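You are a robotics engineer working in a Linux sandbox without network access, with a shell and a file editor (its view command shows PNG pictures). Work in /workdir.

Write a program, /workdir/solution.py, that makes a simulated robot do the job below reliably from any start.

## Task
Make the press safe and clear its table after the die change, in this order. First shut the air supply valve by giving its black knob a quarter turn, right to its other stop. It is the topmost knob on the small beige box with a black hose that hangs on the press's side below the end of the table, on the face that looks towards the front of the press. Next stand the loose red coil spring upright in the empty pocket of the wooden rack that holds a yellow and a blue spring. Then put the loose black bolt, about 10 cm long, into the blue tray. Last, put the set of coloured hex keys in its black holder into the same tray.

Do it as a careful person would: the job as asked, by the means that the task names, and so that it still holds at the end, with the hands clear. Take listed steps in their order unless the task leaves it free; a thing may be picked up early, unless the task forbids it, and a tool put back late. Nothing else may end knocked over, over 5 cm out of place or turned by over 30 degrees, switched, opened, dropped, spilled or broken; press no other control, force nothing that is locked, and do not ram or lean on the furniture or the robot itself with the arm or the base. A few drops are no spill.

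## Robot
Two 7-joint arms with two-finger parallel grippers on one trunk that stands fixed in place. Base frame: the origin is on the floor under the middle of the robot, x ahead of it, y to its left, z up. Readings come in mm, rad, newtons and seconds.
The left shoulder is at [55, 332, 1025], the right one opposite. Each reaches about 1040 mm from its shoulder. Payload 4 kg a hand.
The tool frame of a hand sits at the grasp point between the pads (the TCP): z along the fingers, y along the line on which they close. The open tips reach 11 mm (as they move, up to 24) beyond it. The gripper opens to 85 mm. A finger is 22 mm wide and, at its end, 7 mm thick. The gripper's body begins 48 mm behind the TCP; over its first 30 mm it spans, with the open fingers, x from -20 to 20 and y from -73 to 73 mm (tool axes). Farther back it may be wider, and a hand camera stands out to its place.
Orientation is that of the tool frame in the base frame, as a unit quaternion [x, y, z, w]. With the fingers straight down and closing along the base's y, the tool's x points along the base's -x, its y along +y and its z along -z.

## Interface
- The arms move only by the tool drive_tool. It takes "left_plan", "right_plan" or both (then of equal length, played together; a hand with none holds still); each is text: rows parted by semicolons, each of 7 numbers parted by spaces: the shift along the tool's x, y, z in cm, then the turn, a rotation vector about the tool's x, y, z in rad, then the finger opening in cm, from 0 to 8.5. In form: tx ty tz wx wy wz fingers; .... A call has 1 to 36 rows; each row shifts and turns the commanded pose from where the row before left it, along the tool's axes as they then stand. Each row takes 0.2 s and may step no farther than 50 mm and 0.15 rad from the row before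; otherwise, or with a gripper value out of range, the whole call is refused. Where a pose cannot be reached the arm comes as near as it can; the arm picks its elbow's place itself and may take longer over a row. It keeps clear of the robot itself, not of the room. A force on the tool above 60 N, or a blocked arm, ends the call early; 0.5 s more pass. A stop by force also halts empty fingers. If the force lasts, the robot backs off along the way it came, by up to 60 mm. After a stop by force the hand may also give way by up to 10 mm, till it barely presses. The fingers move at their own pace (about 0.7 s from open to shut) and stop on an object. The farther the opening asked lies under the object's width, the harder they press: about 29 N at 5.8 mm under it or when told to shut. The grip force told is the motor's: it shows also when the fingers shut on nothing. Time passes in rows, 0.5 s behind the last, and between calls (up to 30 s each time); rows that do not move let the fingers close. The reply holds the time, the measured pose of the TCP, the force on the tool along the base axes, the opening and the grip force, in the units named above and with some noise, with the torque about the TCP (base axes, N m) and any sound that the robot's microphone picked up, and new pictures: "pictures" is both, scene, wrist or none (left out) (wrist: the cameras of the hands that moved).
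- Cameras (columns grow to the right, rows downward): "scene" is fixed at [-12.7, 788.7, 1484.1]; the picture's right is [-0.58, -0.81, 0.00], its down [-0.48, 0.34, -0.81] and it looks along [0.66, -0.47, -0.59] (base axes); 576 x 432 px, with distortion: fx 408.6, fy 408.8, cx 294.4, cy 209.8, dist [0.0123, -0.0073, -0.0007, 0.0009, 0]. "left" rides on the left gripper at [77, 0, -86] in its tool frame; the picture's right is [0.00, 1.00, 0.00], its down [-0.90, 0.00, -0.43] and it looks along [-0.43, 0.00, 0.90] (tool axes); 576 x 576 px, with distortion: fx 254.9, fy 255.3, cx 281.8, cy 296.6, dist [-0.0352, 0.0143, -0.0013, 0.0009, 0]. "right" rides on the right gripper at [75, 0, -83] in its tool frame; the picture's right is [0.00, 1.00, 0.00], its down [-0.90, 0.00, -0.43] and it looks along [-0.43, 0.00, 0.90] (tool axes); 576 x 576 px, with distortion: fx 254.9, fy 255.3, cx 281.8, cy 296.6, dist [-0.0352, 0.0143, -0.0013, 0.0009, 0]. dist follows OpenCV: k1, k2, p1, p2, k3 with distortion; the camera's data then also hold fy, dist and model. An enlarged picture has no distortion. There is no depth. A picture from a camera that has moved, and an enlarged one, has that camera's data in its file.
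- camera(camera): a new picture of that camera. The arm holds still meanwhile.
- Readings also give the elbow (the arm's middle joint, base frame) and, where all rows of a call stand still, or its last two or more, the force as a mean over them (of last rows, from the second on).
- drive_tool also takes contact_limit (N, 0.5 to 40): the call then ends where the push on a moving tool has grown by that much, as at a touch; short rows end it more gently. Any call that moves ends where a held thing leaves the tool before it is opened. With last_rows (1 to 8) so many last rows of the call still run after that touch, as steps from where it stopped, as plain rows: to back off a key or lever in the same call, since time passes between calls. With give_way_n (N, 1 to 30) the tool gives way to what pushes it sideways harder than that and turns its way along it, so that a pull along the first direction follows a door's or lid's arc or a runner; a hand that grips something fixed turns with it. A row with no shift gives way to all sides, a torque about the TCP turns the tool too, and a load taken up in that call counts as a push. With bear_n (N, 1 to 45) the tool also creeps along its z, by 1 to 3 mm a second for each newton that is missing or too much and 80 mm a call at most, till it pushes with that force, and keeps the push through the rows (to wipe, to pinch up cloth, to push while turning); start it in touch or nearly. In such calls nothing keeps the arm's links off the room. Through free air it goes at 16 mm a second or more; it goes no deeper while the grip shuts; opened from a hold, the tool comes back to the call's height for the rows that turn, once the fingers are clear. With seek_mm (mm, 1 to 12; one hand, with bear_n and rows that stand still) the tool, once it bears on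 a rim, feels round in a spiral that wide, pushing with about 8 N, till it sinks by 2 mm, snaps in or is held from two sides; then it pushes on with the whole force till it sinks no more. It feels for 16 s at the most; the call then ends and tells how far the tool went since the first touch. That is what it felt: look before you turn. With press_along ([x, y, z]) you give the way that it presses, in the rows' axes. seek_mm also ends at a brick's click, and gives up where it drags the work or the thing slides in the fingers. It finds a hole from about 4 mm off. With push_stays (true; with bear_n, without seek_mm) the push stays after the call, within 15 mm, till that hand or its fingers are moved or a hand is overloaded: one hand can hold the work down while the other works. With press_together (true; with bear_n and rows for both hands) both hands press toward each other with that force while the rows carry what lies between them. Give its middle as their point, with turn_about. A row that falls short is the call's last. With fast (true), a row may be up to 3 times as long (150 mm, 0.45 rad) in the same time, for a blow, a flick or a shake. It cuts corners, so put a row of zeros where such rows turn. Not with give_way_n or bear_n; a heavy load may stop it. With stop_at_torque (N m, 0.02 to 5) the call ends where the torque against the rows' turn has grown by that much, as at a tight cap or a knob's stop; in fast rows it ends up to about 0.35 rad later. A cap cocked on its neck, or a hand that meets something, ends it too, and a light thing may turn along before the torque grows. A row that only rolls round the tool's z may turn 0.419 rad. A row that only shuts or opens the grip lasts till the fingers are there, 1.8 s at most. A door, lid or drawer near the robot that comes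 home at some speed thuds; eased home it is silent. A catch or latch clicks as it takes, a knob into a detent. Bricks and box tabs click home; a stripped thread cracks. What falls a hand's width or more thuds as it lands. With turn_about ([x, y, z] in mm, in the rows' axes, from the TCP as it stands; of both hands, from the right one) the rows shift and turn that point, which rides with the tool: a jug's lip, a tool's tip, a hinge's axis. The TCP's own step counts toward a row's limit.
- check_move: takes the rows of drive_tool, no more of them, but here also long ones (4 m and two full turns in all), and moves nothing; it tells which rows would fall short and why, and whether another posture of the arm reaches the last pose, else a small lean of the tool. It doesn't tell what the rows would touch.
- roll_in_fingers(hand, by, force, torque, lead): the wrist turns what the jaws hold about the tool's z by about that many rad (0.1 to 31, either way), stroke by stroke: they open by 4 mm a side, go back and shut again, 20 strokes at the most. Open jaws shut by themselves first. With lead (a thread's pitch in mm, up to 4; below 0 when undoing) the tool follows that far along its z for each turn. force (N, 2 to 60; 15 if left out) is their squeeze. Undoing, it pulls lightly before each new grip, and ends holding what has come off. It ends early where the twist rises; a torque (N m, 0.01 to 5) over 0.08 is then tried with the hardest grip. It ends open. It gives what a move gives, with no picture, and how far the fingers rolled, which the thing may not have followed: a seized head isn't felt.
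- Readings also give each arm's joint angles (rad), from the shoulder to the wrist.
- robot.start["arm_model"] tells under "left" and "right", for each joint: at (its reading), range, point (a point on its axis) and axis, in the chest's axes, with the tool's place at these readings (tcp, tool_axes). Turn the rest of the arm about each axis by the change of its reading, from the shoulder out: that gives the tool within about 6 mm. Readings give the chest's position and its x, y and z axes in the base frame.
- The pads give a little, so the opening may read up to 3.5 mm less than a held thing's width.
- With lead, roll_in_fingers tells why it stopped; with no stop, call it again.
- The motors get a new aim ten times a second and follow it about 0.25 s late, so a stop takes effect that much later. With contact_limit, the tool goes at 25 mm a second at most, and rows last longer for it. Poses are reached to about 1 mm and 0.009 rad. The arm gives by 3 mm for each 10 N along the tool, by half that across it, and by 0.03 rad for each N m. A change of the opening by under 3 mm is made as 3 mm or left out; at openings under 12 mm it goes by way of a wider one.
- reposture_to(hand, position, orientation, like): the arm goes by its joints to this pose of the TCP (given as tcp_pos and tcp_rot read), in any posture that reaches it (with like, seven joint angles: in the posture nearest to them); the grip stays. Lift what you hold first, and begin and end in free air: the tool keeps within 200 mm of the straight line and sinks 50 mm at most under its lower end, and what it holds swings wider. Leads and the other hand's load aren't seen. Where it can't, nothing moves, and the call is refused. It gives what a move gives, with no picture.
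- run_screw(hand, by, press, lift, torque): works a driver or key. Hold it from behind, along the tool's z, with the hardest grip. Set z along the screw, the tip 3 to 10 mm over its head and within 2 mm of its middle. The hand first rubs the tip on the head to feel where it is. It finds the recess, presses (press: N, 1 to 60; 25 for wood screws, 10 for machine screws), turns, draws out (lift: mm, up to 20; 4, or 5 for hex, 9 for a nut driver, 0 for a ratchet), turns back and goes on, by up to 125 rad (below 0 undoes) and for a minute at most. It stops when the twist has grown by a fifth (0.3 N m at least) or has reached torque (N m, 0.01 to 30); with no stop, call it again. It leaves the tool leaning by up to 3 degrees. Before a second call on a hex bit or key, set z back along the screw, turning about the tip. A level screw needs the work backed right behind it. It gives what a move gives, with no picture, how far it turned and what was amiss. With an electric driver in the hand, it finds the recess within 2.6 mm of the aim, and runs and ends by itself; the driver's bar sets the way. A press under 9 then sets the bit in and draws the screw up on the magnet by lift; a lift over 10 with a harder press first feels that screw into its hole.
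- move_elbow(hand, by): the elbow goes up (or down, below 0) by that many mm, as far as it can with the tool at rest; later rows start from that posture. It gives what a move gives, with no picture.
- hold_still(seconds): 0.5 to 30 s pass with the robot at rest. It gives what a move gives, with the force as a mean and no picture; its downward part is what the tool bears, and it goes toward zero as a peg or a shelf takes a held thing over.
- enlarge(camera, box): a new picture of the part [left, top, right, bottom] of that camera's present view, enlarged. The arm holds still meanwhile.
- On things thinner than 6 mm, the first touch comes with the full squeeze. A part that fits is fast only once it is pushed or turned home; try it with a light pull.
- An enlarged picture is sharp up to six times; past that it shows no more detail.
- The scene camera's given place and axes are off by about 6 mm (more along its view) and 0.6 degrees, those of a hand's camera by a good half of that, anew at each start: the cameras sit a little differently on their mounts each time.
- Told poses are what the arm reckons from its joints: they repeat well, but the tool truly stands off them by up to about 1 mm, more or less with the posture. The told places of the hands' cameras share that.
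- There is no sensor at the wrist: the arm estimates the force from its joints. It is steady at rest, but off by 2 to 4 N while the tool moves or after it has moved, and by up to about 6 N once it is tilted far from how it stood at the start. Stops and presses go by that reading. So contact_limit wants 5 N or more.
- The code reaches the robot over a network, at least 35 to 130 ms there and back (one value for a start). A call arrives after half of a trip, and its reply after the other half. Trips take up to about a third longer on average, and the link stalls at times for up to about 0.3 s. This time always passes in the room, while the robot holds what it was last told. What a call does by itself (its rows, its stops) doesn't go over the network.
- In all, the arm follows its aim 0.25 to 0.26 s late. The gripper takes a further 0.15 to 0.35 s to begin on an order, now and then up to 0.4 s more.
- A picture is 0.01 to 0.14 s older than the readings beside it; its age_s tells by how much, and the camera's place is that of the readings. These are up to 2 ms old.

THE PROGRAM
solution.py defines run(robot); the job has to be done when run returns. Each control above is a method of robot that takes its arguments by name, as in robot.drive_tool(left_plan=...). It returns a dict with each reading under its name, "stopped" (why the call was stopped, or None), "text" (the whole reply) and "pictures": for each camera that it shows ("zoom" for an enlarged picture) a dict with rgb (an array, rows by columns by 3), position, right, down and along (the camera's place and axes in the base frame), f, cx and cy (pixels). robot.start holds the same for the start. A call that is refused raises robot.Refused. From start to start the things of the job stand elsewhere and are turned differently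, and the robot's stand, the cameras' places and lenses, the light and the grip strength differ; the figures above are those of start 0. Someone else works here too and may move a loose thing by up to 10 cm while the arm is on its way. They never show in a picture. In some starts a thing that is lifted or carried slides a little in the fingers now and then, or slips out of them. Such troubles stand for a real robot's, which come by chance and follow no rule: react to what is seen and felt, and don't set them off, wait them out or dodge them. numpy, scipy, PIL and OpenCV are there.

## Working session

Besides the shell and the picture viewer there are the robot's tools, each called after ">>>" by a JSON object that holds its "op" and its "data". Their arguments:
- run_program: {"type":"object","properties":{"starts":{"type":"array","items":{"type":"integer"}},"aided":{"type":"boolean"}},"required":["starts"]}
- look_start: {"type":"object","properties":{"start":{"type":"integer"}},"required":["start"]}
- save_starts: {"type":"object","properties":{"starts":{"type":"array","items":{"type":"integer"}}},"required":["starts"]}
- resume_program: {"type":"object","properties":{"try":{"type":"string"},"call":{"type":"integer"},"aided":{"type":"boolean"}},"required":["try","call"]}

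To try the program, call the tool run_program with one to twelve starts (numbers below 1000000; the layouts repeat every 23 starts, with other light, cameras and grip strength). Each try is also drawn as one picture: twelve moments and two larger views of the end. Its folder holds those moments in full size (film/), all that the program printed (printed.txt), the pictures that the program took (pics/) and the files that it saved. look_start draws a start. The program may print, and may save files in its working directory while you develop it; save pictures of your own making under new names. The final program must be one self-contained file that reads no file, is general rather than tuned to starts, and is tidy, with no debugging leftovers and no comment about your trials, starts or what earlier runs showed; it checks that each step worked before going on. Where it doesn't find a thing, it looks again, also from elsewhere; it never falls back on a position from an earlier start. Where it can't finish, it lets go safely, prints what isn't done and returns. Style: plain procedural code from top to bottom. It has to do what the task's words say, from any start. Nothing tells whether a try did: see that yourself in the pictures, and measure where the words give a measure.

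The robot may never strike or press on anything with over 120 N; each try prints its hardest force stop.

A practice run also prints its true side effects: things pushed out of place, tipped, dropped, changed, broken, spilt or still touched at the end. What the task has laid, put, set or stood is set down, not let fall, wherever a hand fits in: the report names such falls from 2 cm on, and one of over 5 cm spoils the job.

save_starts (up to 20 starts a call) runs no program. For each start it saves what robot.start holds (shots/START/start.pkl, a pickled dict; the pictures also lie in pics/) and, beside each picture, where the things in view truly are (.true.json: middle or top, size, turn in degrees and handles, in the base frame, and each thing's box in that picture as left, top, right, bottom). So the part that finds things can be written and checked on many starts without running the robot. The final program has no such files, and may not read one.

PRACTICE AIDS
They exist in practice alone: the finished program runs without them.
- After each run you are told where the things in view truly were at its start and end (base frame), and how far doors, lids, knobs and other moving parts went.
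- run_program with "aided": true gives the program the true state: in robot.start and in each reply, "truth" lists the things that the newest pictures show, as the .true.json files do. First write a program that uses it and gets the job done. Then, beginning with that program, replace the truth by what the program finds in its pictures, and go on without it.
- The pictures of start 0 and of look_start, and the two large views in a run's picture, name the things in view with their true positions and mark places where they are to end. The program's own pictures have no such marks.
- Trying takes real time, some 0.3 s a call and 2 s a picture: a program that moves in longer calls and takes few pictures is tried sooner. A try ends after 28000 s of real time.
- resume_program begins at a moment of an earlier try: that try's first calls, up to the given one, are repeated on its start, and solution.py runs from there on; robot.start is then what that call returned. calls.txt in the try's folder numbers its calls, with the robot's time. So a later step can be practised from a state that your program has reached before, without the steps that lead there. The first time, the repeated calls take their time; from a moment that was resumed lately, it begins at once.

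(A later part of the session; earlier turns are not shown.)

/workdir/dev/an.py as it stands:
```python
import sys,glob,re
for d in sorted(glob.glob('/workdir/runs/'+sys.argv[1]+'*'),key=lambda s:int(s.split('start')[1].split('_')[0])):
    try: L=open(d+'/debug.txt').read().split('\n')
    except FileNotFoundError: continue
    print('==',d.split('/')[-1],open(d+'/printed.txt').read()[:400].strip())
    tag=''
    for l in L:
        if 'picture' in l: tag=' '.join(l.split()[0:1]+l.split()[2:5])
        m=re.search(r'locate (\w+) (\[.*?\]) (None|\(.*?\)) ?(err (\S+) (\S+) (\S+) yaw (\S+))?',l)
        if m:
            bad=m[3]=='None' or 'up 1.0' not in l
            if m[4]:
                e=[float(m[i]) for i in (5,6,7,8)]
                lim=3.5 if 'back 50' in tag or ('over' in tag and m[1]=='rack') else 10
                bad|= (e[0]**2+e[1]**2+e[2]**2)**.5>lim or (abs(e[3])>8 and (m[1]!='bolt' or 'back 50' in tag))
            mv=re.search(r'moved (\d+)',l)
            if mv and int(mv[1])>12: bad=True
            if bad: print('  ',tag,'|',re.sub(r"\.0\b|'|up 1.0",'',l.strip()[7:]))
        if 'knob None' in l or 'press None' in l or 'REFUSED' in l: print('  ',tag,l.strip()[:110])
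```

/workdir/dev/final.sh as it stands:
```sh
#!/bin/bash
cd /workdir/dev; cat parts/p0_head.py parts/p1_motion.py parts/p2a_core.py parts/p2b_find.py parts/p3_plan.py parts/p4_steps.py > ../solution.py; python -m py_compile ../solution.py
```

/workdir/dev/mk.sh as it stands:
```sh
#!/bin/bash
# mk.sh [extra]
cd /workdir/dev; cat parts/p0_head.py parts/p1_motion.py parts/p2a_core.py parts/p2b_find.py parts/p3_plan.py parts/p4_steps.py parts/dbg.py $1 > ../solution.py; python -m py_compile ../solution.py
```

```bash
cd /workdir/dev; python an.py 027 | cut -c1-170 | grep -v "^==" | head -30; for s in 105 108; do echo == $s; awk '/PLAN move-tray/{f=1} f' ../runs/027_start$s/debug.txt | grep "PLAN\|stopped\|locate tray" | sed 's/stopped in row//; s/hand): the force on the tool changed by as much as was asked; the c//' | cut -c1-140; done; ./final.sh
```

```text
   [119] tray back 50 | tray [0.62] ([1025, -12, 938], 74, ) err -0 -6.6 0 yaw 0.5 moved 5 0.4s
   [166] stock | bolt [0.33, 0.33] None   2.4s
   [158] tray back 50 | tray [0.56] ([761, 33, 938], 100, ) err -0.6 3.6 0 yaw 0.3 moved 2 0.4s
   [122] tray back 50 | tray [0.55] ([1010, -56, 937], 98, ) err -3 -2.1 -0 yaw 0.3 moved 2 0.4s
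== 105
PLAN move-tray/l/c4/t60 from [1020.35  -11.92  900.  ] to [856.   -52.87 900.  ]
     locate tray [0.55] ([1021.0, -10.0, 938.0], 75, 'up 1.0') err 0.4 -1.9 0.0 yaw 0.6 moved 4 0.3s
     locate tray [0.62] ([1025.0, -12.0, 938.0], 74, 'up 1.0') err -0.0 -6.6 0.0 yaw 0.5 moved 5 0.4s
  [123] 303.6 drive l [932.4  63.7 988.7] w5.3 g20.7 F[3.5, 2.2, -4.0]  11 (left hand): the force on the tool changed by as much as was aske
     locate tray [0.6] ([962.0, -19.0, 938.0], 78, 'up 1.0') err 0.2 0.5 0.0 yaw -0.1 moved 9 0.3s
     locate tray [0.55] ([958.0, -20.0, 938.0], 77, 'up 1.0') err -2.0 3.2 0.0 yaw -0.6 moved 5 0.3s
PLAN move-tray/l/c3/t55 from [961.56 -18.72 900.  ] to [856.   -45.02 900.  ]
     locate tray [0.6] ([964.0, -19.0, 938.0], 79, 'up 1.0') err -0.0 -1.7 0.0 yaw 0.9 moved 4 0.4s
     locate tray [0.62] ([963.0, -19.0, 938.0], 78, 'up 1.0') err 0.2 -0.5 0.0 yaw 0.3 moved 3 0.4s
     locate tray [0.6] ([858.0, -45.0, 938.0], 79, 'up 1.0') err 0.4 -0.8 0.0 yaw -0.2 moved 4 0.4s
     locate tray [0.67] ([857.0, -46.0, 938.0], 78, 'up 1.0') err -1.0 -0.1 0.0 yaw -0.8 moved 3 0.4s
PLAN move-tray/r/c3/t35 from [857.85 -44.78 900.  ] to [801.   -44.74 900.  ]
     locate tray [0.6] ([857.0, -47.0, 938.0], 78, 'up 1.0') err -2.4 -0.7 0.0 yaw -1.2 moved 5 0.4s
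     locate tray [0.57] ([859.0, -47.0, 938.0], 78, 'up 1.0') err -1.5 -2.2 0.0 yaw -0.6 moved 3 0.4s
     locate tray [0.61] ([801.0, -45.0, 938.0], 78, 'up 1.0') err -1.8 -0.6 0.0 yaw -0.1 moved 3 0.4s
     locate tray [0.66] ([801.0, -43.0, 938.0], 79, 'up 1.0') err -0.5 0.4 0.0 yaw 0.5 moved 3 0.3s
PLAN move-keys/r/c5/t30 from [ 735.37 -264.89  900.  ] to [833.02 -39.47 904.  ]
     locate tray [0.48, 0.48] ([801.0, -42.0, 938.0], 79, 'up 1.0') err 0.5 0.3 0.0 yaw 0.6 moved 4 1.2s
  [187] 425.2 drive r [828.1 -39.3 934.2] w36.0 g22.4 F[0.3, -1.6, 2.5]  10 (right hand): the force on the tool changed by as much as was as
     locate tray [0.66] ([800.0, -44.0, 938.0], 79, 'up 1.0') err -0.9 0.7 0.0 yaw 0.7 moved 2 0.4s
PLAN move-tray/l/c4/t60 from [800.8  -42.42 900.  ] to [1025.29  -11.83  900.  ]
     locate tray [0.57] ([803.0, -42.0, 938.0], 79, 'up 1.0') err 1.1 -1.8 0.0 yaw 0.9 moved 3 0.3s
     locate tray [0.61] ([801.0, -43.0, 938.0], 79, 'up 1.0') err 0.4 0.3 0.0 yaw 0.6 moved 3 0.4s
     locate tray [0.6] ([1024.0, -14.0, 938.0], 73, 'up 1.0') err 0.4 1.5 0.0 yaw -0.5 moved 2 0.3s
== 108
PLAN move-tray/r/c4/t55 from [1008.68  -56.39  900.  ] to [ 807.07 -107.71  900.  ]
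     locate tray [0.51] ([1006.0, -56.0, 938.0], 132, 'up 1.0') err 3.2 -0.8 0.0 yaw -1.0 moved 7 0.4s
     locate tray [0.55] ([1006.0, -56.0, 938.0], 132, 'up 1.0') err 3.4 -0.3 0.0 yaw -0.7 moved 1 0.4s
     locate tray [0.57] ([807.0, -110.0, 938.0], 134, 'up 1.0') err 3.2 -1.3 0.0 yaw -0.8 moved 3 0.3s
     locate tray [0.64] ([810.0, -110.0, 938.0], 135, 'up 1.0') err 5.0 0.1 0.0 yaw 0.2 moved 4 0.3s
PLAN move-keys/r/c6/t30 from [ 746.58 -347.36  900.  ] to [837.2  -97.81 904.  ]
     locate tray [0.45, 0.45] ([809.0, -110.0, 938.0], 135, 'up 1.0') err 4.6 -0.2 0.0 yaw -0.4 moved 3 1.3s
  [142] 311.7 drive r [833.6 -96.9 934.3] w36.0 g23.4 F[0.0, -2.3, 0.9]  10 (right hand): the force on the tool changed by as much as was as
     locate tray [0.66] ([809.0, -110.0, 938.0], 135, 'up 1.0') err 4.5 -0.1 0.0 yaw 0.2 moved 1 0.3s
PLAN move-tray/r/c4/t50 from [ 809.11 -110.34  900.  ] to [1006.11  -55.71  900.  ]
     locate tray [0.55] ([807.0, -110.0, 938.0], 134, 'up 1.0') err 2.7 -1.2 0.0 yaw -0.7 moved 3 0.3s
     locate tray [0.59] ([808.0, -109.0, 938.0], 134, 'up 1.0') err 2.8 0.5 0.0 yaw -0.5 moved 2 0.5s
  [159] 341.8 drive r [826.1 -59.7 977.3] w3.2 g19.4 F[-1.7, 0.2, -5.5]  17 (right hand): the force on the tool changed by as much as was as
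     locate tray [0.56] ([924.0, -79.0, 938.0], 133, 'up 1.0') err 2.9 -1.2 0.0 yaw 0.0 moved 3 0.3s
     locate tray [0.58] ([923.0, -83.0, 938.0], 133, 'up 1.0') err 5.0 -4.9 0.0 yaw 0.4 moved 5 0.3s
PLAN move-tray/r/c4/t50 from [924.12 -78.9  900.  ] to [1006.11  -55.71  900.  ]
     locate tray [0.54] ([926.0, -77.0, 938.0], 133, 'up 1.0') err 2.8 1.8 0.0 yaw 0.2 moved 3 0.3s
     locate tray [0.58] ([925.0, -78.0, 938.0], 133, 'up 1.0') err 2.8 0.1 0.0 yaw -0.0 moved 2 0.5s
     locate tray [0.55] ([1008.0, -56.0, 938.0], 132, 'up 1.0') err 2.7 -0.0 0.0 yaw 0.2 moved 3 0.4s
```

>>> {"op": "run_program", "data": {"starts": [230,231,232,233,234,235,236,237,238,239,240,241]}}

```text
start 230: the program ran to its end; ended at 605 s after 277 calls; force stops 0; side effects: none; picture: runs/028_start230/film.png
truly, at the start (base frame, mm): air supply valve middle [504.0, 311.0, 533.0], turned to 45.0 degrees (shut -45.0, open 45.0); die spring middle [848.0, 349.0, 945.0], turned -134.0 degrees; free spring pocket top [831.0, 180.0, 911.0], turned 135.0 degrees; short slot bolt middle [493.0, 515.0, 950.0], turned 121.0 degrees; parts tray middle [706.0, 621.0, 937.0], turned -116.0 degrees; hex key set middle [938.0, 487.0, 914.0], turned 27.0 degrees
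truly, at the end (base frame, mm): air supply valve middle [504.0, 311.0, 533.0], turned to -45.0 degrees (shut -45.0, open 45.0); die spring middle [831.0, 181.0, 957.0], turned -114.0 degrees; free spring pocket top [831.0, 180.0, 911.0], turned 135.0 degrees; short slot bolt middle [760.0, 617.0, 920.0], turned 113.0 degrees; parts tray middle [711.0, 630.0, 937.0], turned -120.0 degrees; hex key set middle [691.0, 656.0, 918.0], turned 0.0 degrees
truly, parts that move: air supply valve turns from -45 (shut) to 45 (open) degrees: 45 at the start, -45 to 45 on the way, -45 at the end; right run button slides from 0 (shut) to 6 (open) mm: -0 at the start, -0 to -0 on the way, -0 at the end

start 231: the program ran to its end; ended at 419 s after 197 calls; force stops 0; side effects: none; picture: runs/028_start231/film.png
truly, at the start (base frame, mm): air supply valve middle [626.0, -37.0, 533.0], turned to 45.0 degrees (shut -45.0, open 45.0); die spring middle [885.0, -282.0, 945.0], turned 160.0 degrees; free spring pocket top [765.0, -360.0, 911.0], turned 90.0 degrees; short slot bolt middle [693.0, -98.0, 950.0], turned 54.0 degrees; parts tray middle [983.0, 76.0, 937.0], turned -79.0 degrees; hex key set middle [950.0, -166.0, 914.0], turned -72.0 degrees
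truly, at the end (base frame, mm): air supply valve middle [626.0, -37.0, 533.0], turned to -45.0 degrees (shut -45.0, open 45.0); die spring middle [763.0, -362.0, 957.0], turned -161.0 degrees; free spring pocket top [765.0, -360.0, 911.0], turned 90.0 degrees; short slot bolt middle [918.0, 85.0, 954.0], turned 61.0 degrees; parts tray middle [983.0, 75.0, 937.0], turned -78.0 degrees; hex key set middle [1011.0, 93.0, 918.0], turned 32.0 degrees
truly, parts that move: air supply valve turns from -45 (shut) to 45 (open) degrees: 45 at the start, -45 to 45 on the way, -45 at the end

start 232: the program ran to its end; ended at 461 s after 232 calls; force stops 0; side effects: none; picture: runs/028_start232/film.png
truly, at the start (base frame, mm): air supply valve middle [626.0, -87.0, 533.0], turned to 45.0 degrees (shut -45.0, open 45.0); die spring middle [736.0, -232.0, 945.0], turned -11.0 degrees; free spring pocket top [765.0, -410.0, 911.0], turned 90.0 degrees; short slot bolt middle [771.0, -46.0, 950.0], turned -179.0 degrees; parts tray middle [946.0, -2.0, 937.0], turned 17.0 degrees; hex key set middle [990.0, -369.0, 914.0], turned -72.0 degrees
truly, at the end (base frame, mm): air supply valve middle [626.0, -87.0, 533.0], turned to -45.0 degrees (shut -45.0, open 45.0); die spring middle [765.0, -410.0, 957.0], turned -28.0 degrees; free spring pocket top [765.0, -410.0, 911.0], turned 90.0 degrees; short slot bolt middle [906.0, 45.0, 954.0], turned -167.0 degrees; parts tray middle [945.0, -4.0, 937.0], turned 17.0 degrees; hex key set middle [956.0, -33.0, 918.0], turned 18.0 degrees
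truly, parts that move: air supply valve turns from -45 (shut) to 45 (open) degrees: 45 at the start, -45 to 45 on the way, -45 at the end

start 233: the program ran to its end; ended at 347 s after 157 calls; force stops 0; side effects: none; picture: runs/028_start233/film.png
truly, at the start (base frame, mm): air supply valve middle [576.0, -86.0, 533.0], turned to 45.0 degrees (shut -45.0, open 45.0); die spring middle [695.0, -492.0, 945.0], turned 69.0 degrees; free spring pocket top [715.0, -410.0, 911.0], turned 90.0 degrees; short slot bolt middle [676.0, -144.0, 950.0], turned 140.0 degrees; parts tray middle [908.0, 12.0, 937.0], turned 4.0 degrees; hex key set middle [896.0, -225.0, 914.0], turned 148.0 degrees
truly, at the end (base frame, mm): air supply valve middle [576.0, -86.0, 533.0], turned to -45.0 degrees (shut -45.0, open 45.0); die spring middle [713.0, -408.0, 957.0], turned 77.0 degrees; free spring pocket top [715.0, -410.0, 911.0], turned 90.0 degrees; short slot bolt middle [885.0, -54.0, 954.0], turned 121.0 degrees; parts tray middle [908.0, 10.0, 937.0], turned 4.0 degrees; hex key set middle [914.0, 40.0, 918.0], turned -175.0 degrees
truly, parts that move: air supply valve turns from -45 (shut) to 45 (open) degrees: 45 at the start, -45 to 45 on the way, -45 at the end

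start 234: the program ran to its end; ended at 311 s after 145 calls; force stops 0; side effects: none; picture: runs/028_start234/film.png
truly, at the start (base frame, mm): air supply valve middle [626.0, -37.0, 533.0], turned to 45.0 degrees (shut -45.0, open 45.0); die spring middle [721.0, -188.0, 945.0], turned 91.0 degrees; free spring pocket top [765.0, -360.0, 911.0], turned 90.0 degrees; short slot bolt middle [717.0, -56.0, 950.0], turned 50.0 degrees; parts tray middle [914.0, 38.0, 937.0], turned 109.0 degrees; hex key set middle [848.0, -220.0, 914.0], turned 142.0 degrees
truly, at the end (base frame, mm): air supply valve middle [626.0, -37.0, 533.0], turned to -45.0 degrees (shut -45.0, open 45.0); die spring middle [765.0, -360.0, 957.0], turned 63.0 degrees; free spring pocket top [765.0, -360.0, 911.0], turned 90.0 degrees; short slot bolt middle [871.0, -7.0, 954.0], turned 37.0 degrees; parts tray middle [917.0, 37.0, 937.0], turned 110.0 degrees; hex key set middle [948.0, 35.0, 918.0], turned -180.0 degrees
truly, parts that move: air supply valve turns from -45 (shut) to 45 (open) degrees: 45 at the start, -45 to 45 on the way, -45 at the end

start 235: the program ran to its end; ended at 371 s after 173 calls; force stops 0; side effects: none; picture: runs/028_start235/film.png
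truly, at the start (base frame, mm): air supply valve middle [504.0, 311.0, 533.0], turned to 45.0 degrees (shut -45.0, open 45.0); die spring middle [746.0, 210.0, 945.0], turned -7.0 degrees; free spring pocket top [831.0, 180.0, 911.0], turned 135.0 degrees; short slot bolt middle [672.0, 394.0, 950.0], turned 60.0 degrees; parts tray middle [780.0, 680.0, 937.0], turned -48.0 degrees; hex key set middle [943.0, 400.0, 914.0], turned 102.0 degrees
truly, at the end (base frame, mm): air supply valve middle [504.0, 311.0, 533.0], turned to -45.0 degrees (shut -45.0, open 45.0); die spring middle [831.0, 177.0, 957.0], turned 14.0 degrees; free spring pocket top [831.0, 180.0, 911.0], turned 135.0 degrees; short slot bolt middle [720.0, 656.0, 954.0], turned 128.0 degrees; parts tray middle [780.0, 680.0, 937.0], turned -48.0 degrees; hex key set middle [797.0, 710.0, 918.0], turned -117.0 degrees
truly, parts that move: air supply valve turns from -45 (shut) to 45 (open) degrees: 45 at the start, -45 to 45 on the way, -45 at the end

start 236: the program ran to its end; ended at 379 s after 164 calls; force stops 0; side effects: none; picture: runs/028_start236/film.png
truly, at the start (base frame, mm): air supply valve middle [626.0, -87.0, 533.0], turned to 45.0 degrees (shut -45.0, open 45.0); die spring middle [904.0, -312.0, 945.0], turned -83.0 degrees; free spring pocket top [765.0, -410.0, 911.0], turned 90.0 degrees; short slot bolt middle [760.0, 74.0, 950.0], turned 1.0 degrees; parts tray middle [1007.0, -14.0, 937.0], turned -62.0 degrees; hex key set middle [985.0, -222.0, 914.0], turned -94.0 degrees
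truly, at the end (base frame, mm): air supply valve middle [626.0, -87.0, 533.0], turned to -45.0 degrees (shut -45.0, open 45.0); die spring middle [764.0, -409.0, 957.0], turned -75.0 degrees; free spring pocket top [765.0, -410.0, 911.0], turned 90.0 degrees; short slot bolt middle [947.0, -22.0, 954.0], turned -6.0 degrees; parts tray middle [1008.0, -15.0, 937.0], turned -63.0 degrees; hex key set middle [1008.0, -15.0, 918.0], turned -73.0 degrees
truly, parts that move: air supply valve turns from -45 (shut) to 45 (open) degrees: 45 at the start, -45 to 45 on the way, -45 at the end

start 237: the program ran to its end; ended at 276 s after 126 calls; force stops 0; side effects: none; picture: runs/028_start237/film.png
truly, at the start (base frame, mm): air supply valve middle [504.0, 311.0, 533.0], turned to 45.0 degrees (shut -45.0, open 45.0); die spring middle [795.0, 403.0, 945.0], turned 36.0 degrees; free spring pocket top [831.0, 180.0, 911.0], turned 135.0 degrees; short slot bolt middle [580.0, 371.0, 950.0], turned 125.0 degrees; parts tray middle [765.0, 702.0, 937.0], turned 66.0 degrees; hex key set middle [761.0, 288.0, 914.0], turned 63.0 degrees
truly, at the end (base frame, mm): air supply valve middle [504.0, 311.0, 533.0], turned to -45.0 degrees (shut -45.0, open 45.0); die spring middle [830.0, 179.0, 957.0], turned 38.0 degrees; free spring pocket top [831.0, 180.0, 911.0], turned 135.0 degrees; short slot bolt middle [811.0, 655.0, 954.0], turned 161.0 degrees; parts tray middle [765.0, 702.0, 937.0], turned 66.0 degrees; hex key set middle [751.0, 707.0, 918.0], turned 36.0 degrees
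truly, parts that move: air supply valve turns from -45 (shut) to 45 (open) degrees: 45 at the start, -45 to 45 on the way, -45 at the end

start 238: the program ran to its end; ended at 522 s after 228 calls; force stops 0; side effects: none; picture: runs/028_start238/film.png
truly, at the start (base frame, mm): air supply valve middle [626.0, -36.0, 533.0], turned to 45.0 degrees (shut -45.0, open 45.0); die spring middle [790.0, -248.0, 945.0], turned -91.0 degrees; free spring pocket top [765.0, -360.0, 911.0], turned 90.0 degrees; short slot bolt middle [734.0, -12.0, 950.0], turned 54.0 degrees; parts tray middle [1015.0, 49.0, 937.0], turned 103.0 degrees; hex key set middle [965.0, -285.0, 914.0], turned -104.0 degrees
truly, at the end (base frame, mm): air supply valve middle [626.0, -36.0, 533.0], turned to -45.0 degrees (shut -45.0, open 45.0); die spring middle [765.0, -359.0, 957.0], turned -105.0 degrees; free spring pocket top [765.0, -360.0, 911.0], turned 90.0 degrees; short slot bolt middle [951.0, 56.0, 954.0], turned 72.0 degrees; parts tray middle [1008.0, 48.0, 937.0], turned 104.0 degrees; hex key set middle [1036.0, 66.0, 918.0], turned -136.0 degrees
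truly, parts that move: air supply valve turns from -45 (shut) to 45 (open) degrees: 45 at the start, -45 to 45 on the way, -45 at the end

start 239: the program ran to its end; ended at 329 s after 154 calls; force stops 0; side effects: none; picture: runs/028_start239/film.png
truly, at the start (base frame, mm): air supply valve middle [576.0, -137.0, 533.0], turned to 45.0 degrees (shut -45.0, open 45.0); die spring middle [656.0, -294.0, 945.0], turned -2.0 degrees; free spring pocket top [714.0, -460.0, 911.0], turned 90.0 degrees; short slot bolt middle [674.0, 5.0, 950.0], turned -65.0 degrees; parts tray middle [943.0, -48.0, 937.0], turned -40.0 degrees; hex key set middle [818.0, -297.0, 914.0], turned 19.0 degrees
truly, at the end (base frame, mm): air supply valve middle [576.0, -137.0, 533.0], turned to -45.0 degrees (shut -45.0, open 45.0); die spring middle [712.0, -461.0, 957.0], turned -17.0 degrees; free spring pocket top [715.0, -460.0, 911.0], turned 90.0 degrees; short slot bolt middle [888.0, -82.0, 954.0], turned -60.0 degrees; parts tray middle [944.0, -51.0, 937.0], turned -41.0 degrees; hex key set middle [972.0, -35.0, 918.0], turned 10.0 degrees
truly, parts that move: air supply valve turns from -45 (shut) to 45 (open) degrees: 45 at the start, -45 to 45 on the way, -45 at the end

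start 240: the program ran to its end; ended at 278 s after 121 calls; force stops 0; side effects: none; picture: runs/028_start240/film.png
truly, at the start (base frame, mm): air supply valve middle [504.0, 311.0, 533.0], turned to 45.0 degrees (shut -45.0, open 45.0); die spring middle [814.0, 421.0, 945.0], turned 129.0 degrees; free spring pocket top [831.0, 180.0, 911.0], turned 135.0 degrees; short slot bolt middle [614.0, 461.0, 950.0], turned 6.0 degrees; parts tray middle [758.0, 693.0, 937.0], turned 178.0 degrees; hex key set middle [708.0, 346.0, 914.0], turned -128.0 degrees
truly, at the end (base frame, mm): air supply valve middle [504.0, 311.0, 533.0], turned to -45.0 degrees (shut -45.0, open 45.0); die spring middle [831.0, 179.0, 957.0], turned 141.0 degrees; free spring pocket top [831.0, 180.0, 911.0], turned 135.0 degrees; short slot bolt middle [780.0, 633.0, 954.0], turned -2.0 degrees; parts tray middle [758.0, 693.0, 937.0], turned 178.0 degrees; hex key set middle [759.0, 708.0, 918.0], turned 178.0 degrees
truly, parts that move: air supply valve turns from -45 (shut) to 45 (open) degrees: 45 at the start, -45 to 45 on the way, -45 at the end

start 241: the program ran to its end; ended at 352 s after 176 calls; force stops 0; side effects: none; picture: runs/028_start241/film.png
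truly, at the start (base frame, mm): air supply valve middle [676.0, -87.0, 533.0], turned to 45.0 degrees (shut -45.0, open 45.0); die spring middle [752.0, -271.0, 945.0], turned 180.0 degrees; free spring pocket top [815.0, -410.0, 911.0], turned 90.0 degrees; short slot bolt middle [760.0, -9.0, 950.0], turned -171.0 degrees; parts tray middle [941.0, -21.0, 937.0], turned 174.0 degrees; hex key set middle [837.0, -270.0, 914.0], turned 80.0 degrees
truly, at the end (base frame, mm): air supply valve middle [676.0, -87.0, 533.0], turned to -45.0 degrees (shut -45.0, open 45.0); die spring middle [812.0, -409.0, 957.0], turned 162.0 degrees; free spring pocket top [815.0, -410.0, 911.0], turned 90.0 degrees; short slot bolt middle [915.0, -80.0, 954.0], turned 172.0 degrees; parts tray middle [945.0, -21.0, 937.0], turned 175.0 degrees; hex key set middle [949.0, 7.0, 918.0], turned 5.0 degrees
truly, parts that move: air supply valve turns from -45 (shut) to 45 (open) degrees: 45 at the start, -45 to 45 on the way, -45 at the end
```

```bash
cd /workdir; cp solution.py dev/final_v1.py; ls runs/028_start230/pics | grep png | tr '\n' ' '; cat runs/028_start230/printed.txt
```

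```text
000_left.png 000_right.png 000_scene.png 010_left.png 012_left.png 014_left.png 015_right.png 018_right.png 020_right.png 025_left.png 039_left.png 041_left.png 051_left.png 062_left.png 067_left.png 069_left.png 075_left.png 084_left.png 088_left.png 093_left.png 095_left.png 102_left.png 105_left.png 110_left.png 115_left.png 117_left.png 130_left.png 134_left.png 139_left.png 141_left.png 146_left.png 154_left.png 157_left.png 162_left.png 164_left.png 176_left.png 180_left.png 185_left.png 187_left.png 191_left.png 196_left.png 198_left.png 203_left.png 215_left.png 217_left.png 224_left.png 226_left.png 231_left.png 243_left.png 245_left.png 250_left.png 252_left.png 257_left.png 269_left.png 271_left.png 275_left.png 277_left.png 283_left.png 294_left.png 296_left.png 301_left.png 303_left.png 308_left.png 315_left.png 
```

View /workdir/runs/028_start230/film.png

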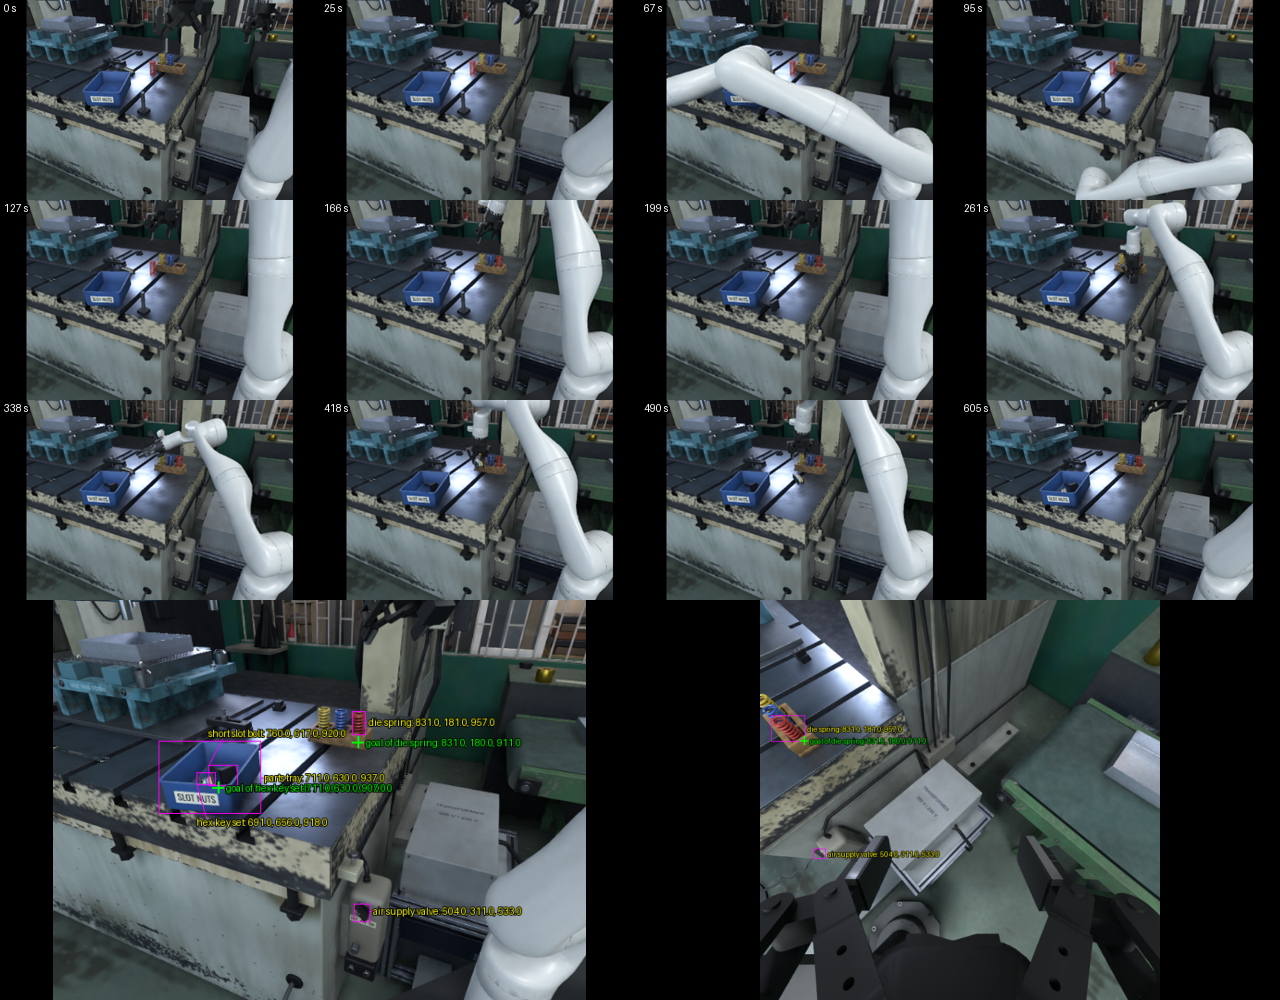

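```bash
cd /workdir/dev; ./mk.sh
```

```text
(no output)
```

>>> {"op": "run_program", "data": {"starts": [230,460,461,462,463,464,465,466,467,468,469,470], "aided": true}}

```text
start 230: the program ran to its end; ended at 285 s after 130 calls; force stops 0; side effects: none; picture: runs/029_start230/film.png
truly, at the start (base frame, mm): air supply valve middle [504.0, 311.0, 533.0], turned to 45.0 degrees (shut -45.0, open 45.0); die spring middle [848.0, 349.0, 945.0], turned -134.0 degrees; free spring pocket top [831.0, 180.0, 911.0], turned 135.0 degrees; short slot bolt middle [493.0, 515.0, 950.0], turned 121.0 degrees; parts tray middle [706.0, 621.0, 937.0], turned -116.0 degrees; hex key set middle [938.0, 487.0, 914.0], turned 27.0 degrees
truly, at the end (base frame, mm): air supply valve middle [504.0, 311.0, 533.0], turned to -45.0 degrees (shut -45.0, open 45.0); die spring middle [830.0, 179.0, 957.0], turned -119.0 degrees; free spring pocket top [831.0, 180.0, 911.0], turned 135.0 degrees; short slot bolt middle [773.0, 615.0, 954.0], turned 157.0 degrees; parts tray middle [706.0, 621.0, 937.0], turned -116.0 degrees; hex key set middle [678.0, 633.0, 918.0], turned 24.0 degrees
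truly, parts that move: air supply valve turns from -45 (shut) to 45 (open) degrees: 45 at the start, -45 to 45 on the way, -45 at the end; right run button slides from 0 (shut) to 6 (open) mm: -0 at the start, -0 to -0 on the way, -0 at the end
move-spring/l/c2/t35 move-bolt/l/c5/t30 move-keys/l/c8/t65 move-keys/l/c5/t15

start 460: the program ran to its end; ended at 296 s after 141 calls; force stops 0; side effects: none; picture: runs/029_start460/film.png
truly, at the start (base frame, mm): air supply valve middle [504.0, 311.0, 533.0], turned to 45.0 degrees (shut -45.0, open 45.0); die spring middle [848.0, 349.0, 945.0], turned -134.0 degrees; free spring pocket top [831.0, 180.0, 911.0], turned 135.0 degrees; short slot bolt middle [494.0, 515.0, 950.0], turned 121.0 degrees; parts tray middle [706.0, 621.0, 937.0], turned -116.0 degrees; hex key set middle [938.0, 486.0, 914.0], turned 27.0 degrees
truly, at the end (base frame, mm): air supply valve middle [504.0, 311.0, 533.0], turned to -45.0 degrees (shut -45.0, open 45.0); die spring middle [832.0, 180.0, 957.0], turned -123.0 degrees; free spring pocket top [831.0, 180.0, 911.0], turned 135.0 degrees; short slot bolt middle [771.0, 616.0, 954.0], turned 154.0 degrees; parts tray middle [706.0, 621.0, 937.0], turned -116.0 degrees; hex key set middle [678.0, 634.0, 918.0], turned 23.0 degrees
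truly, parts that move: air supply valve turns from -45 (shut) to 45 (open) degrees: 45 at the start, -45 to 45 on the way, -45 at the end; right run button slides from 0 (shut) to 6 (open) mm: -0 at the start, -0 to -0 on the way, -0 at the end
move-spring/l/c2/t30 move-bolt/l/c5/t30 SLIP move-bolt/l/c5/t30 move-keys/l/c7/t40 move-keys/l/c5/t15

start 461: the program ran to its end; ended at 432 s after 199 calls; force stops 0; side effects: none; picture: runs/029_start461/film.png
truly, at the start (base frame, mm): air supply valve middle [626.0, -37.0, 533.0], turned to 45.0 degrees (shut -45.0, open 45.0); die spring middle [885.0, -282.0, 945.0], turned 160.0 degrees; free spring pocket top [765.0, -360.0, 911.0], turned 90.0 degrees; short slot bolt middle [693.0, -98.0, 950.0], turned 54.0 degrees; parts tray middle [983.0, 76.0, 937.0], turned -79.0 degrees; hex key set middle [950.0, -166.0, 914.0], turned -72.0 degrees
truly, at the end (base frame, mm): air supply valve middle [626.0, -37.0, 533.0], turned to -45.0 degrees (shut -45.0, open 45.0); die spring middle [765.0, -360.0, 957.0], turned -163.0 degrees; free spring pocket top [765.0, -360.0, 911.0], turned 90.0 degrees; short slot bolt middle [917.0, 87.0, 954.0], turned 82.0 degrees; parts tray middle [980.0, 78.0, 937.0], turned -77.0 degrees; hex key set middle [1008.0, 96.0, 918.0], turned 32.0 degrees
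truly, parts that move: air supply valve turns from -45 (shut) to 45 (open) degrees: 45 at the start, -45 to 45 on the way, -45 at the end
move-spring/r/c2/t50 move-bolt/l/c5/t45 drag-keys/r/c4/t48 move-keys/l/c7/t65 move-tray/r/c3/t60 move-keys/r/c6/t40 move-tray/r/c3/t60

start 462: the program ran to its end; ended at 377 s after 192 calls; force stops 0; side effects: none; picture: runs/029_start462/film.png
truly, at the start (base frame, mm): air supply valve middle [626.0, -86.0, 533.0], turned to 45.0 degrees (shut -45.0, open 45.0); die spring middle [736.0, -232.0, 945.0], turned -11.0 degrees; free spring pocket top [765.0, -410.0, 911.0], turned 90.0 degrees; short slot bolt middle [771.0, -46.0, 950.0], turned -179.0 degrees; parts tray middle [946.0, -2.0, 937.0], turned 17.0 degrees; hex key set middle [990.0, -369.0, 914.0], turned -72.0 degrees
truly, at the end (base frame, mm): air supply valve middle [626.0, -86.0, 533.0], turned to -45.0 degrees (shut -45.0, open 45.0); die spring middle [764.0, -411.0, 957.0], turned -27.0 degrees; free spring pocket top [765.0, -410.0, 911.0], turned 90.0 degrees; short slot bolt middle [906.0, 49.0, 954.0], turned -164.0 degrees; parts tray middle [945.0, -3.0, 937.0], turned 17.0 degrees; hex key set middle [955.0, -31.0, 918.0], turned 17.0 degrees
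truly, parts that move: air supply valve turns from -45 (shut) to 45 (open) degrees: 45 at the start, -45 to 45 on the way, -45 at the end
move-spring/r/c2/t30 move-bolt/l/c5/t45 drag-keys/r/c8/t56 move-keys/r/c6/t65 move-tray/r/c3/t55 move-keys/r/c5/t35 move-tray/r/c3/t55

start 463: the program ran to its end; ended at 353 s after 164 calls; force stops 0; side effects: none; picture: runs/029_start463/film.png
truly, at the start (base frame, mm): air supply valve middle [576.0, -87.0, 533.0], turned to 45.0 degrees (shut -45.0, open 45.0); die spring middle [695.0, -492.0, 945.0], turned 69.0 degrees; free spring pocket top [715.0, -410.0, 911.0], turned 90.0 degrees; short slot bolt middle [676.0, -144.0, 950.0], turned 140.0 degrees; parts tray middle [908.0, 12.0, 937.0], turned 4.0 degrees; hex key set middle [896.0, -225.0, 914.0], turned 148.0 degrees
truly, at the end (base frame, mm): air supply valve middle [576.0, -87.0, 533.0], turned to -45.0 degrees (shut -45.0, open 45.0); die spring middle [715.0, -410.0, 957.0], turned 82.0 degrees; free spring pocket top [715.0, -410.0, 911.0], turned 90.0 degrees; short slot bolt middle [889.0, -52.0, 954.0], turned 120.0 degrees; parts tray middle [907.0, 12.0, 937.0], turned 4.0 degrees; hex key set middle [906.0, 41.0, 918.0], turned -176.0 degrees
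truly, parts that move: air supply valve turns from -45 (shut) to 45 (open) degrees: 45 at the start, -45 to 45 on the way, -45 at the end
move-spring/r/c2/t30 move-bolt/r/c5/t50 move-keys/r/c4/t45 move-tray/l/c3/t45 move-keys/r/c5/t35 move-tray/l/c3/t40

start 464: the program ran to its end; ended at 312 s after 147 calls; force stops 0; side effects: none; picture: runs/029_start464/film.png
truly, at the start (base frame, mm): air supply valve middle [626.0, -37.0, 533.0], turned to 45.0 degrees (shut -45.0, open 45.0); die spring middle [721.0, -188.0, 945.0], turned 91.0 degrees; free spring pocket top [765.0, -360.0, 911.0], turned 90.0 degrees; short slot bolt middle [717.0, -56.0, 950.0], turned 50.0 degrees; parts tray middle [914.0, 38.0, 937.0], turned 109.0 degrees; hex key set middle [848.0, -220.0, 914.0], turned 142.0 degrees
truly, at the end (base frame, mm): air supply valve middle [626.0, -37.0, 533.0], turned to -45.0 degrees (shut -45.0, open 45.0); die spring middle [764.0, -362.0, 957.0], turned 71.0 degrees; free spring pocket top [765.0, -360.0, 911.0], turned 90.0 degrees; short slot bolt middle [871.0, -6.0, 954.0], turned 32.0 degrees; parts tray middle [917.0, 37.0, 937.0], turned 109.0 degrees; hex key set middle [949.0, 35.0, 918.0], turned 179.0 degrees
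truly, parts that move: air supply valve turns from -45 (shut) to 45 (open) degrees: 45 at the start, -45 to 45 on the way, -45 at the end
move-spring/r/c2/t30 move-bolt/r/c5/t45 move-tray/r/c3/t50 move-keys/r/c7/t30 move-tray/r/c3/t50

start 465: the program ran to its end; ended at 320 s after 160 calls; force stops 0; side effects: none; picture: runs/029_start465/film.png
truly, at the start (base frame, mm): air supply valve middle [504.0, 311.0, 533.0], turned to 45.0 degrees (shut -45.0, open 45.0); die spring middle [746.0, 210.0, 945.0], turned -7.0 degrees; free spring pocket top [831.0, 180.0, 911.0], turned 135.0 degrees; short slot bolt middle [672.0, 394.0, 950.0], turned 60.0 degrees; parts tray middle [780.0, 680.0, 937.0], turned -48.0 degrees; hex key set middle [943.0, 400.0, 914.0], turned 102.0 degrees
truly, at the end (base frame, mm): air supply valve middle [504.0, 311.0, 533.0], turned to -45.0 degrees (shut -45.0, open 45.0); die spring middle [831.0, 178.0, 957.0], turned 19.0 degrees; free spring pocket top [831.0, 180.0, 911.0], turned 135.0 degrees; short slot bolt middle [757.0, 623.0, 954.0], turned 51.0 degrees; parts tray middle [784.0, 682.0, 937.0], turned -48.0 degrees; hex key set middle [815.0, 701.0, 918.0], turned 153.0 degrees
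truly, parts that move: air supply valve turns from -45 (shut) to 45 (open) degrees: 45 at the start, -45 to 45 on the way, -45 at the end; right run button slides from 0 (shut) to 6 (open) mm: -0 at the start, -0 to -0 on the way, -0 at the end
move-spring/l/c2/t30 move-bolt/l/c5/t30 drag-keys/l/c5/t44 move-tray/l/c3/t25 move-keys/l/c8/t40 move-tray/l/c3/t25

start 466: the program ran to its end; ended at 478 s after 214 calls; force stops 0; side effects: none; picture: runs/029_start466/film.png
truly, at the start (base frame, mm): air supply valve middle [626.0, -86.0, 533.0], turned to 45.0 degrees (shut -45.0, open 45.0); die spring middle [904.0, -312.0, 945.0], turned -82.0 degrees; free spring pocket top [765.0, -410.0, 911.0], turned 90.0 degrees; short slot bolt middle [760.0, 74.0, 950.0], turned 1.0 degrees; parts tray middle [1007.0, -14.0, 937.0], turned -62.0 degrees; hex key set middle [985.0, -222.0, 914.0], turned -94.0 degrees
truly, at the end (base frame, mm): air supply valve middle [626.0, -86.0, 533.0], turned to -45.0 degrees (shut -45.0, open 45.0); die spring middle [767.0, -407.0, 957.0], turned -75.0 degrees; free spring pocket top [765.0, -410.0, 911.0], turned 90.0 degrees; short slot bolt middle [942.0, -22.0, 954.0], turned -1.0 degrees; parts tray middle [1004.0, -13.0, 937.0], turned -62.0 degrees; hex key set middle [1025.0, 10.0, 918.0], turned -130.0 degrees
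truly, parts that move: air supply valve turns from -45 (shut) to 45 (open) degrees: 45 at the start, -45 to 45 on the way, -45 at the end
move-spring/r/c2/t40 move-bolt/r/c6/t55 drag-keys/r/c5/t56 move-keys/r/c6/t50 move-tray/r/c4/t55 move-keys/r/c7/t35 move-keys/r/c7/t35 move-keys/r/c7/t35 move-keys/r/c7/t35 move-tray/r/c4/t60

start 467: the program ran to its end; ended at 271 s after 116 calls; force stops 0; side effects: none; picture: runs/029_start467/film.png
truly, at the start (base frame, mm): air supply valve middle [504.0, 311.0, 533.0], turned to 45.0 degrees (shut -45.0, open 45.0); die spring middle [795.0, 403.0, 945.0], turned 36.0 degrees; free spring pocket top [831.0, 180.0, 911.0], turned 135.0 degrees; short slot bolt middle [580.0, 371.0, 950.0], turned 124.0 degrees; parts tray middle [765.0, 701.0, 937.0], turned 66.0 degrees; hex key set middle [762.0, 288.0, 914.0], turned 63.0 degrees
truly, at the end (base frame, mm): air supply valve middle [504.0, 311.0, 533.0], turned to -45.0 degrees (shut -45.0, open 45.0); die spring middle [833.0, 180.0, 957.0], turned 38.0 degrees; free spring pocket top [831.0, 180.0, 911.0], turned 135.0 degrees; short slot bolt middle [813.0, 656.0, 954.0], turned 157.0 degrees; parts tray middle [765.0, 701.0, 937.0], turned 66.0 degrees; hex key set middle [757.0, 719.0, 918.0], turned 6.0 degrees
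truly, parts that move: air supply valve turns from -45 (shut) to 45 (open) degrees: 45 at the start, -45 to 45 on the way, -45 at the end
move-spring/l/c2/t30 move-bolt/l/c5/t35 move-keys/l/c5/t25 move-keys/l/c6/t35 move-keys/l/c6/t30

start 468: the program ran to its end; ended at 644 s after 271 calls; force stops 0; side effects: none; picture: runs/029_start468/film.png
truly, at the start (base frame, mm): air supply valve middle [626.0, -37.0, 533.0], turned to 45.0 degrees (shut -45.0, open 45.0); die spring middle [790.0, -248.0, 945.0], turned -91.0 degrees; free spring pocket top [765.0, -360.0, 911.0], turned 90.0 degrees; short slot bolt middle [734.0, -12.0, 950.0], turned 54.0 degrees; parts tray middle [1015.0, 49.0, 937.0], turned 103.0 degrees; hex key set middle [965.0, -285.0, 914.0], turned -104.0 degrees
truly, at the end (base frame, mm): air supply valve middle [626.0, -37.0, 533.0], turned to -45.0 degrees (shut -45.0, open 45.0); die spring middle [763.0, -361.0, 957.0], turned -117.0 degrees; free spring pocket top [765.0, -360.0, 911.0], turned 90.0 degrees; short slot bolt middle [947.0, 54.0, 954.0], turned 52.0 degrees; parts tray middle [1007.0, 48.0, 937.0], turned 105.0 degrees; hex key set middle [1035.0, 65.0, 918.0], turned -136.0 degrees
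truly, parts that move: air supply valve turns from -45 (shut) to 45 (open) degrees: 45 at the start, -45 to 45 on the way, -45 at the end; mode selector turns from -50 (shut) to 50 (open) degrees: 50 at the start, 50 to 50 on the way, 50 at the end
move-spring/r/c2/t30 SLIP move-spring/r/c2/t30 move-bolt/l/c6/t55 drag-keys/r/c6/t60 move-keys/r/c5/t50 move-tray/r/c4/t60 move-tray/r/c3/t35 move-keys/r/c5/t35 move-keys/r/c5/t35 move-keys/r/c6/t25 move-keys/r/c5/t35 SLIP move-keys/r/c5/t35 move-tray/r/c4/t60

start 469: the program ran to its end; ended at 313 s after 153 calls; force stops 0; side effects: none; picture: runs/029_start469/film.png
truly, at the start (base frame, mm): air supply valve middle [576.0, -137.0, 533.0], turned to 45.0 degrees (shut -45.0, open 45.0); die spring middle [656.0, -294.0, 945.0], turned -2.0 degrees; free spring pocket top [714.0, -460.0, 911.0], turned 90.0 degrees; short slot bolt middle [674.0, 5.0, 950.0], turned -65.0 degrees; parts tray middle [943.0, -48.0, 937.0], turned -40.0 degrees; hex key set middle [818.0, -297.0, 914.0], turned 19.0 degrees
truly, at the end (base frame, mm): air supply valve middle [576.0, -137.0, 533.0], turned to -45.0 degrees (shut -45.0, open 45.0); die spring middle [712.0, -459.0, 957.0], turned -20.0 degrees; free spring pocket top [714.0, -460.0, 911.0], turned 90.0 degrees; short slot bolt middle [887.0, -81.0, 954.0], turned -59.0 degrees; parts tray middle [943.0, -49.0, 937.0], turned -41.0 degrees; hex key set middle [974.0, -35.0, 918.0], turned 9.0 degrees
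truly, parts that move: air supply valve turns from -45 (shut) to 45 (open) degrees: 45 at the start, -45 to 45 on the way, -45 at the end
move-spring/r/c2/t30 move-bolt/r/c5/t40 move-tray/l/c4/t50 move-keys/r/c5/t30 move-tray/l/c4/t50

start 470: the program ran to its end; ended at 215 s after 105 calls; force stops 0; side effects: none; picture: runs/029_start470/film.png
truly, at the start (base frame, mm): air supply valve middle [504.0, 311.0, 533.0], turned to 45.0 degrees (shut -45.0, open 45.0); die spring middle [814.0, 421.0, 945.0], turned 129.0 degrees; free spring pocket top [831.0, 180.0, 911.0], turned 135.0 degrees; short slot bolt middle [614.0, 461.0, 950.0], turned 6.0 degrees; parts tray middle [758.0, 693.0, 937.0], turned 177.0 degrees; hex key set middle [708.0, 346.0, 914.0], turned -128.0 degrees
truly, at the end (base frame, mm): air supply valve middle [504.0, 311.0, 533.0], turned to -45.0 degrees (shut -45.0, open 45.0); die spring middle [831.0, 180.0, 957.0], turned 127.0 degrees; free spring pocket top [831.0, 180.0, 911.0], turned 135.0 degrees; short slot bolt middle [781.0, 633.0, 954.0], turned -2.0 degrees; parts tray middle [758.0, 693.0, 937.0], turned 177.0 degrees; hex key set middle [761.0, 709.0, 918.0], turned -152.0 degrees
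truly, parts that move: air supply valve turns from -45 (shut) to 45 (open) degrees: 45 at the start, -45 to 45 on the way, -45 at the end
move-spring/l/c2/t30 move-bolt/l/c5/t30 move-keys/l/c5/t25
```

```bash
cd /workdir/dev; ls; cat final.sh; ./final.sh; cmp ../solution.py final_v1.py && echo same; wc -l ../solution.py
```

```text
an.py
avg.pkl
c1.py
c2.py
c3.py
c4.py
c5.py
common.py
data.py
ds.py
e1.py
e10.py
e11.py
e12.py
e13.py
e14.py
e2.py
e3.py
e4.py
e5.py
e6.py
e7.py
e8.py
e9.py
ed.py
f1.py
f2.py
f3.py
f4.py
f5.py
f6.py
f7.py
f8.py
f9.py
final.sh
final_v1.py
g1.py
g2.py
g3.py
g4.py
g5.py
g6.py
g7.py
h1.py
h2.py
h3.py
h4.py
keysviews.pkl
kin.py
m0.png
m1.png
m2.png
m3.png
mk.sh
mont.py
mounts.pkl
mounts4.pkl
o1.txt
o2.txt
obs.pkl
off.py
ortho.py
parts
parts_v1
parts_v2
parts_v3
res0.pkl
res1.pkl
skip.py
summ.py
t.png
t1.png
t1.py
t10.py
t11.py
t2.png
t2.py
t3.py
t4.py
t5.py
t6.py
t7.py
t8.py
t9.py
t_bolt.png
t_keys.png
tile.py
truecal.pkl
tumble.py
tune.py
v1.py
v10.py
v11.py
v2.py
v3.py
v4.py
v5.py
v6.py
v7.py
v8.py
v9.py
vs.py
x1.py
x2.py
x3.py
x4.py
x5.py
x6.py
x7.py
x8.py
x9.py
xlib.py
#!/bin/bash
cd /workdir/dev; cat parts/p0_head.py parts/p1_motion.py parts/p2a_core.py parts/p2b_find.py parts/p3_plan.py parts/p4_steps.py > ../solution.py; python -m py_compile ../solution.py
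same
1566 ../solution.py
```

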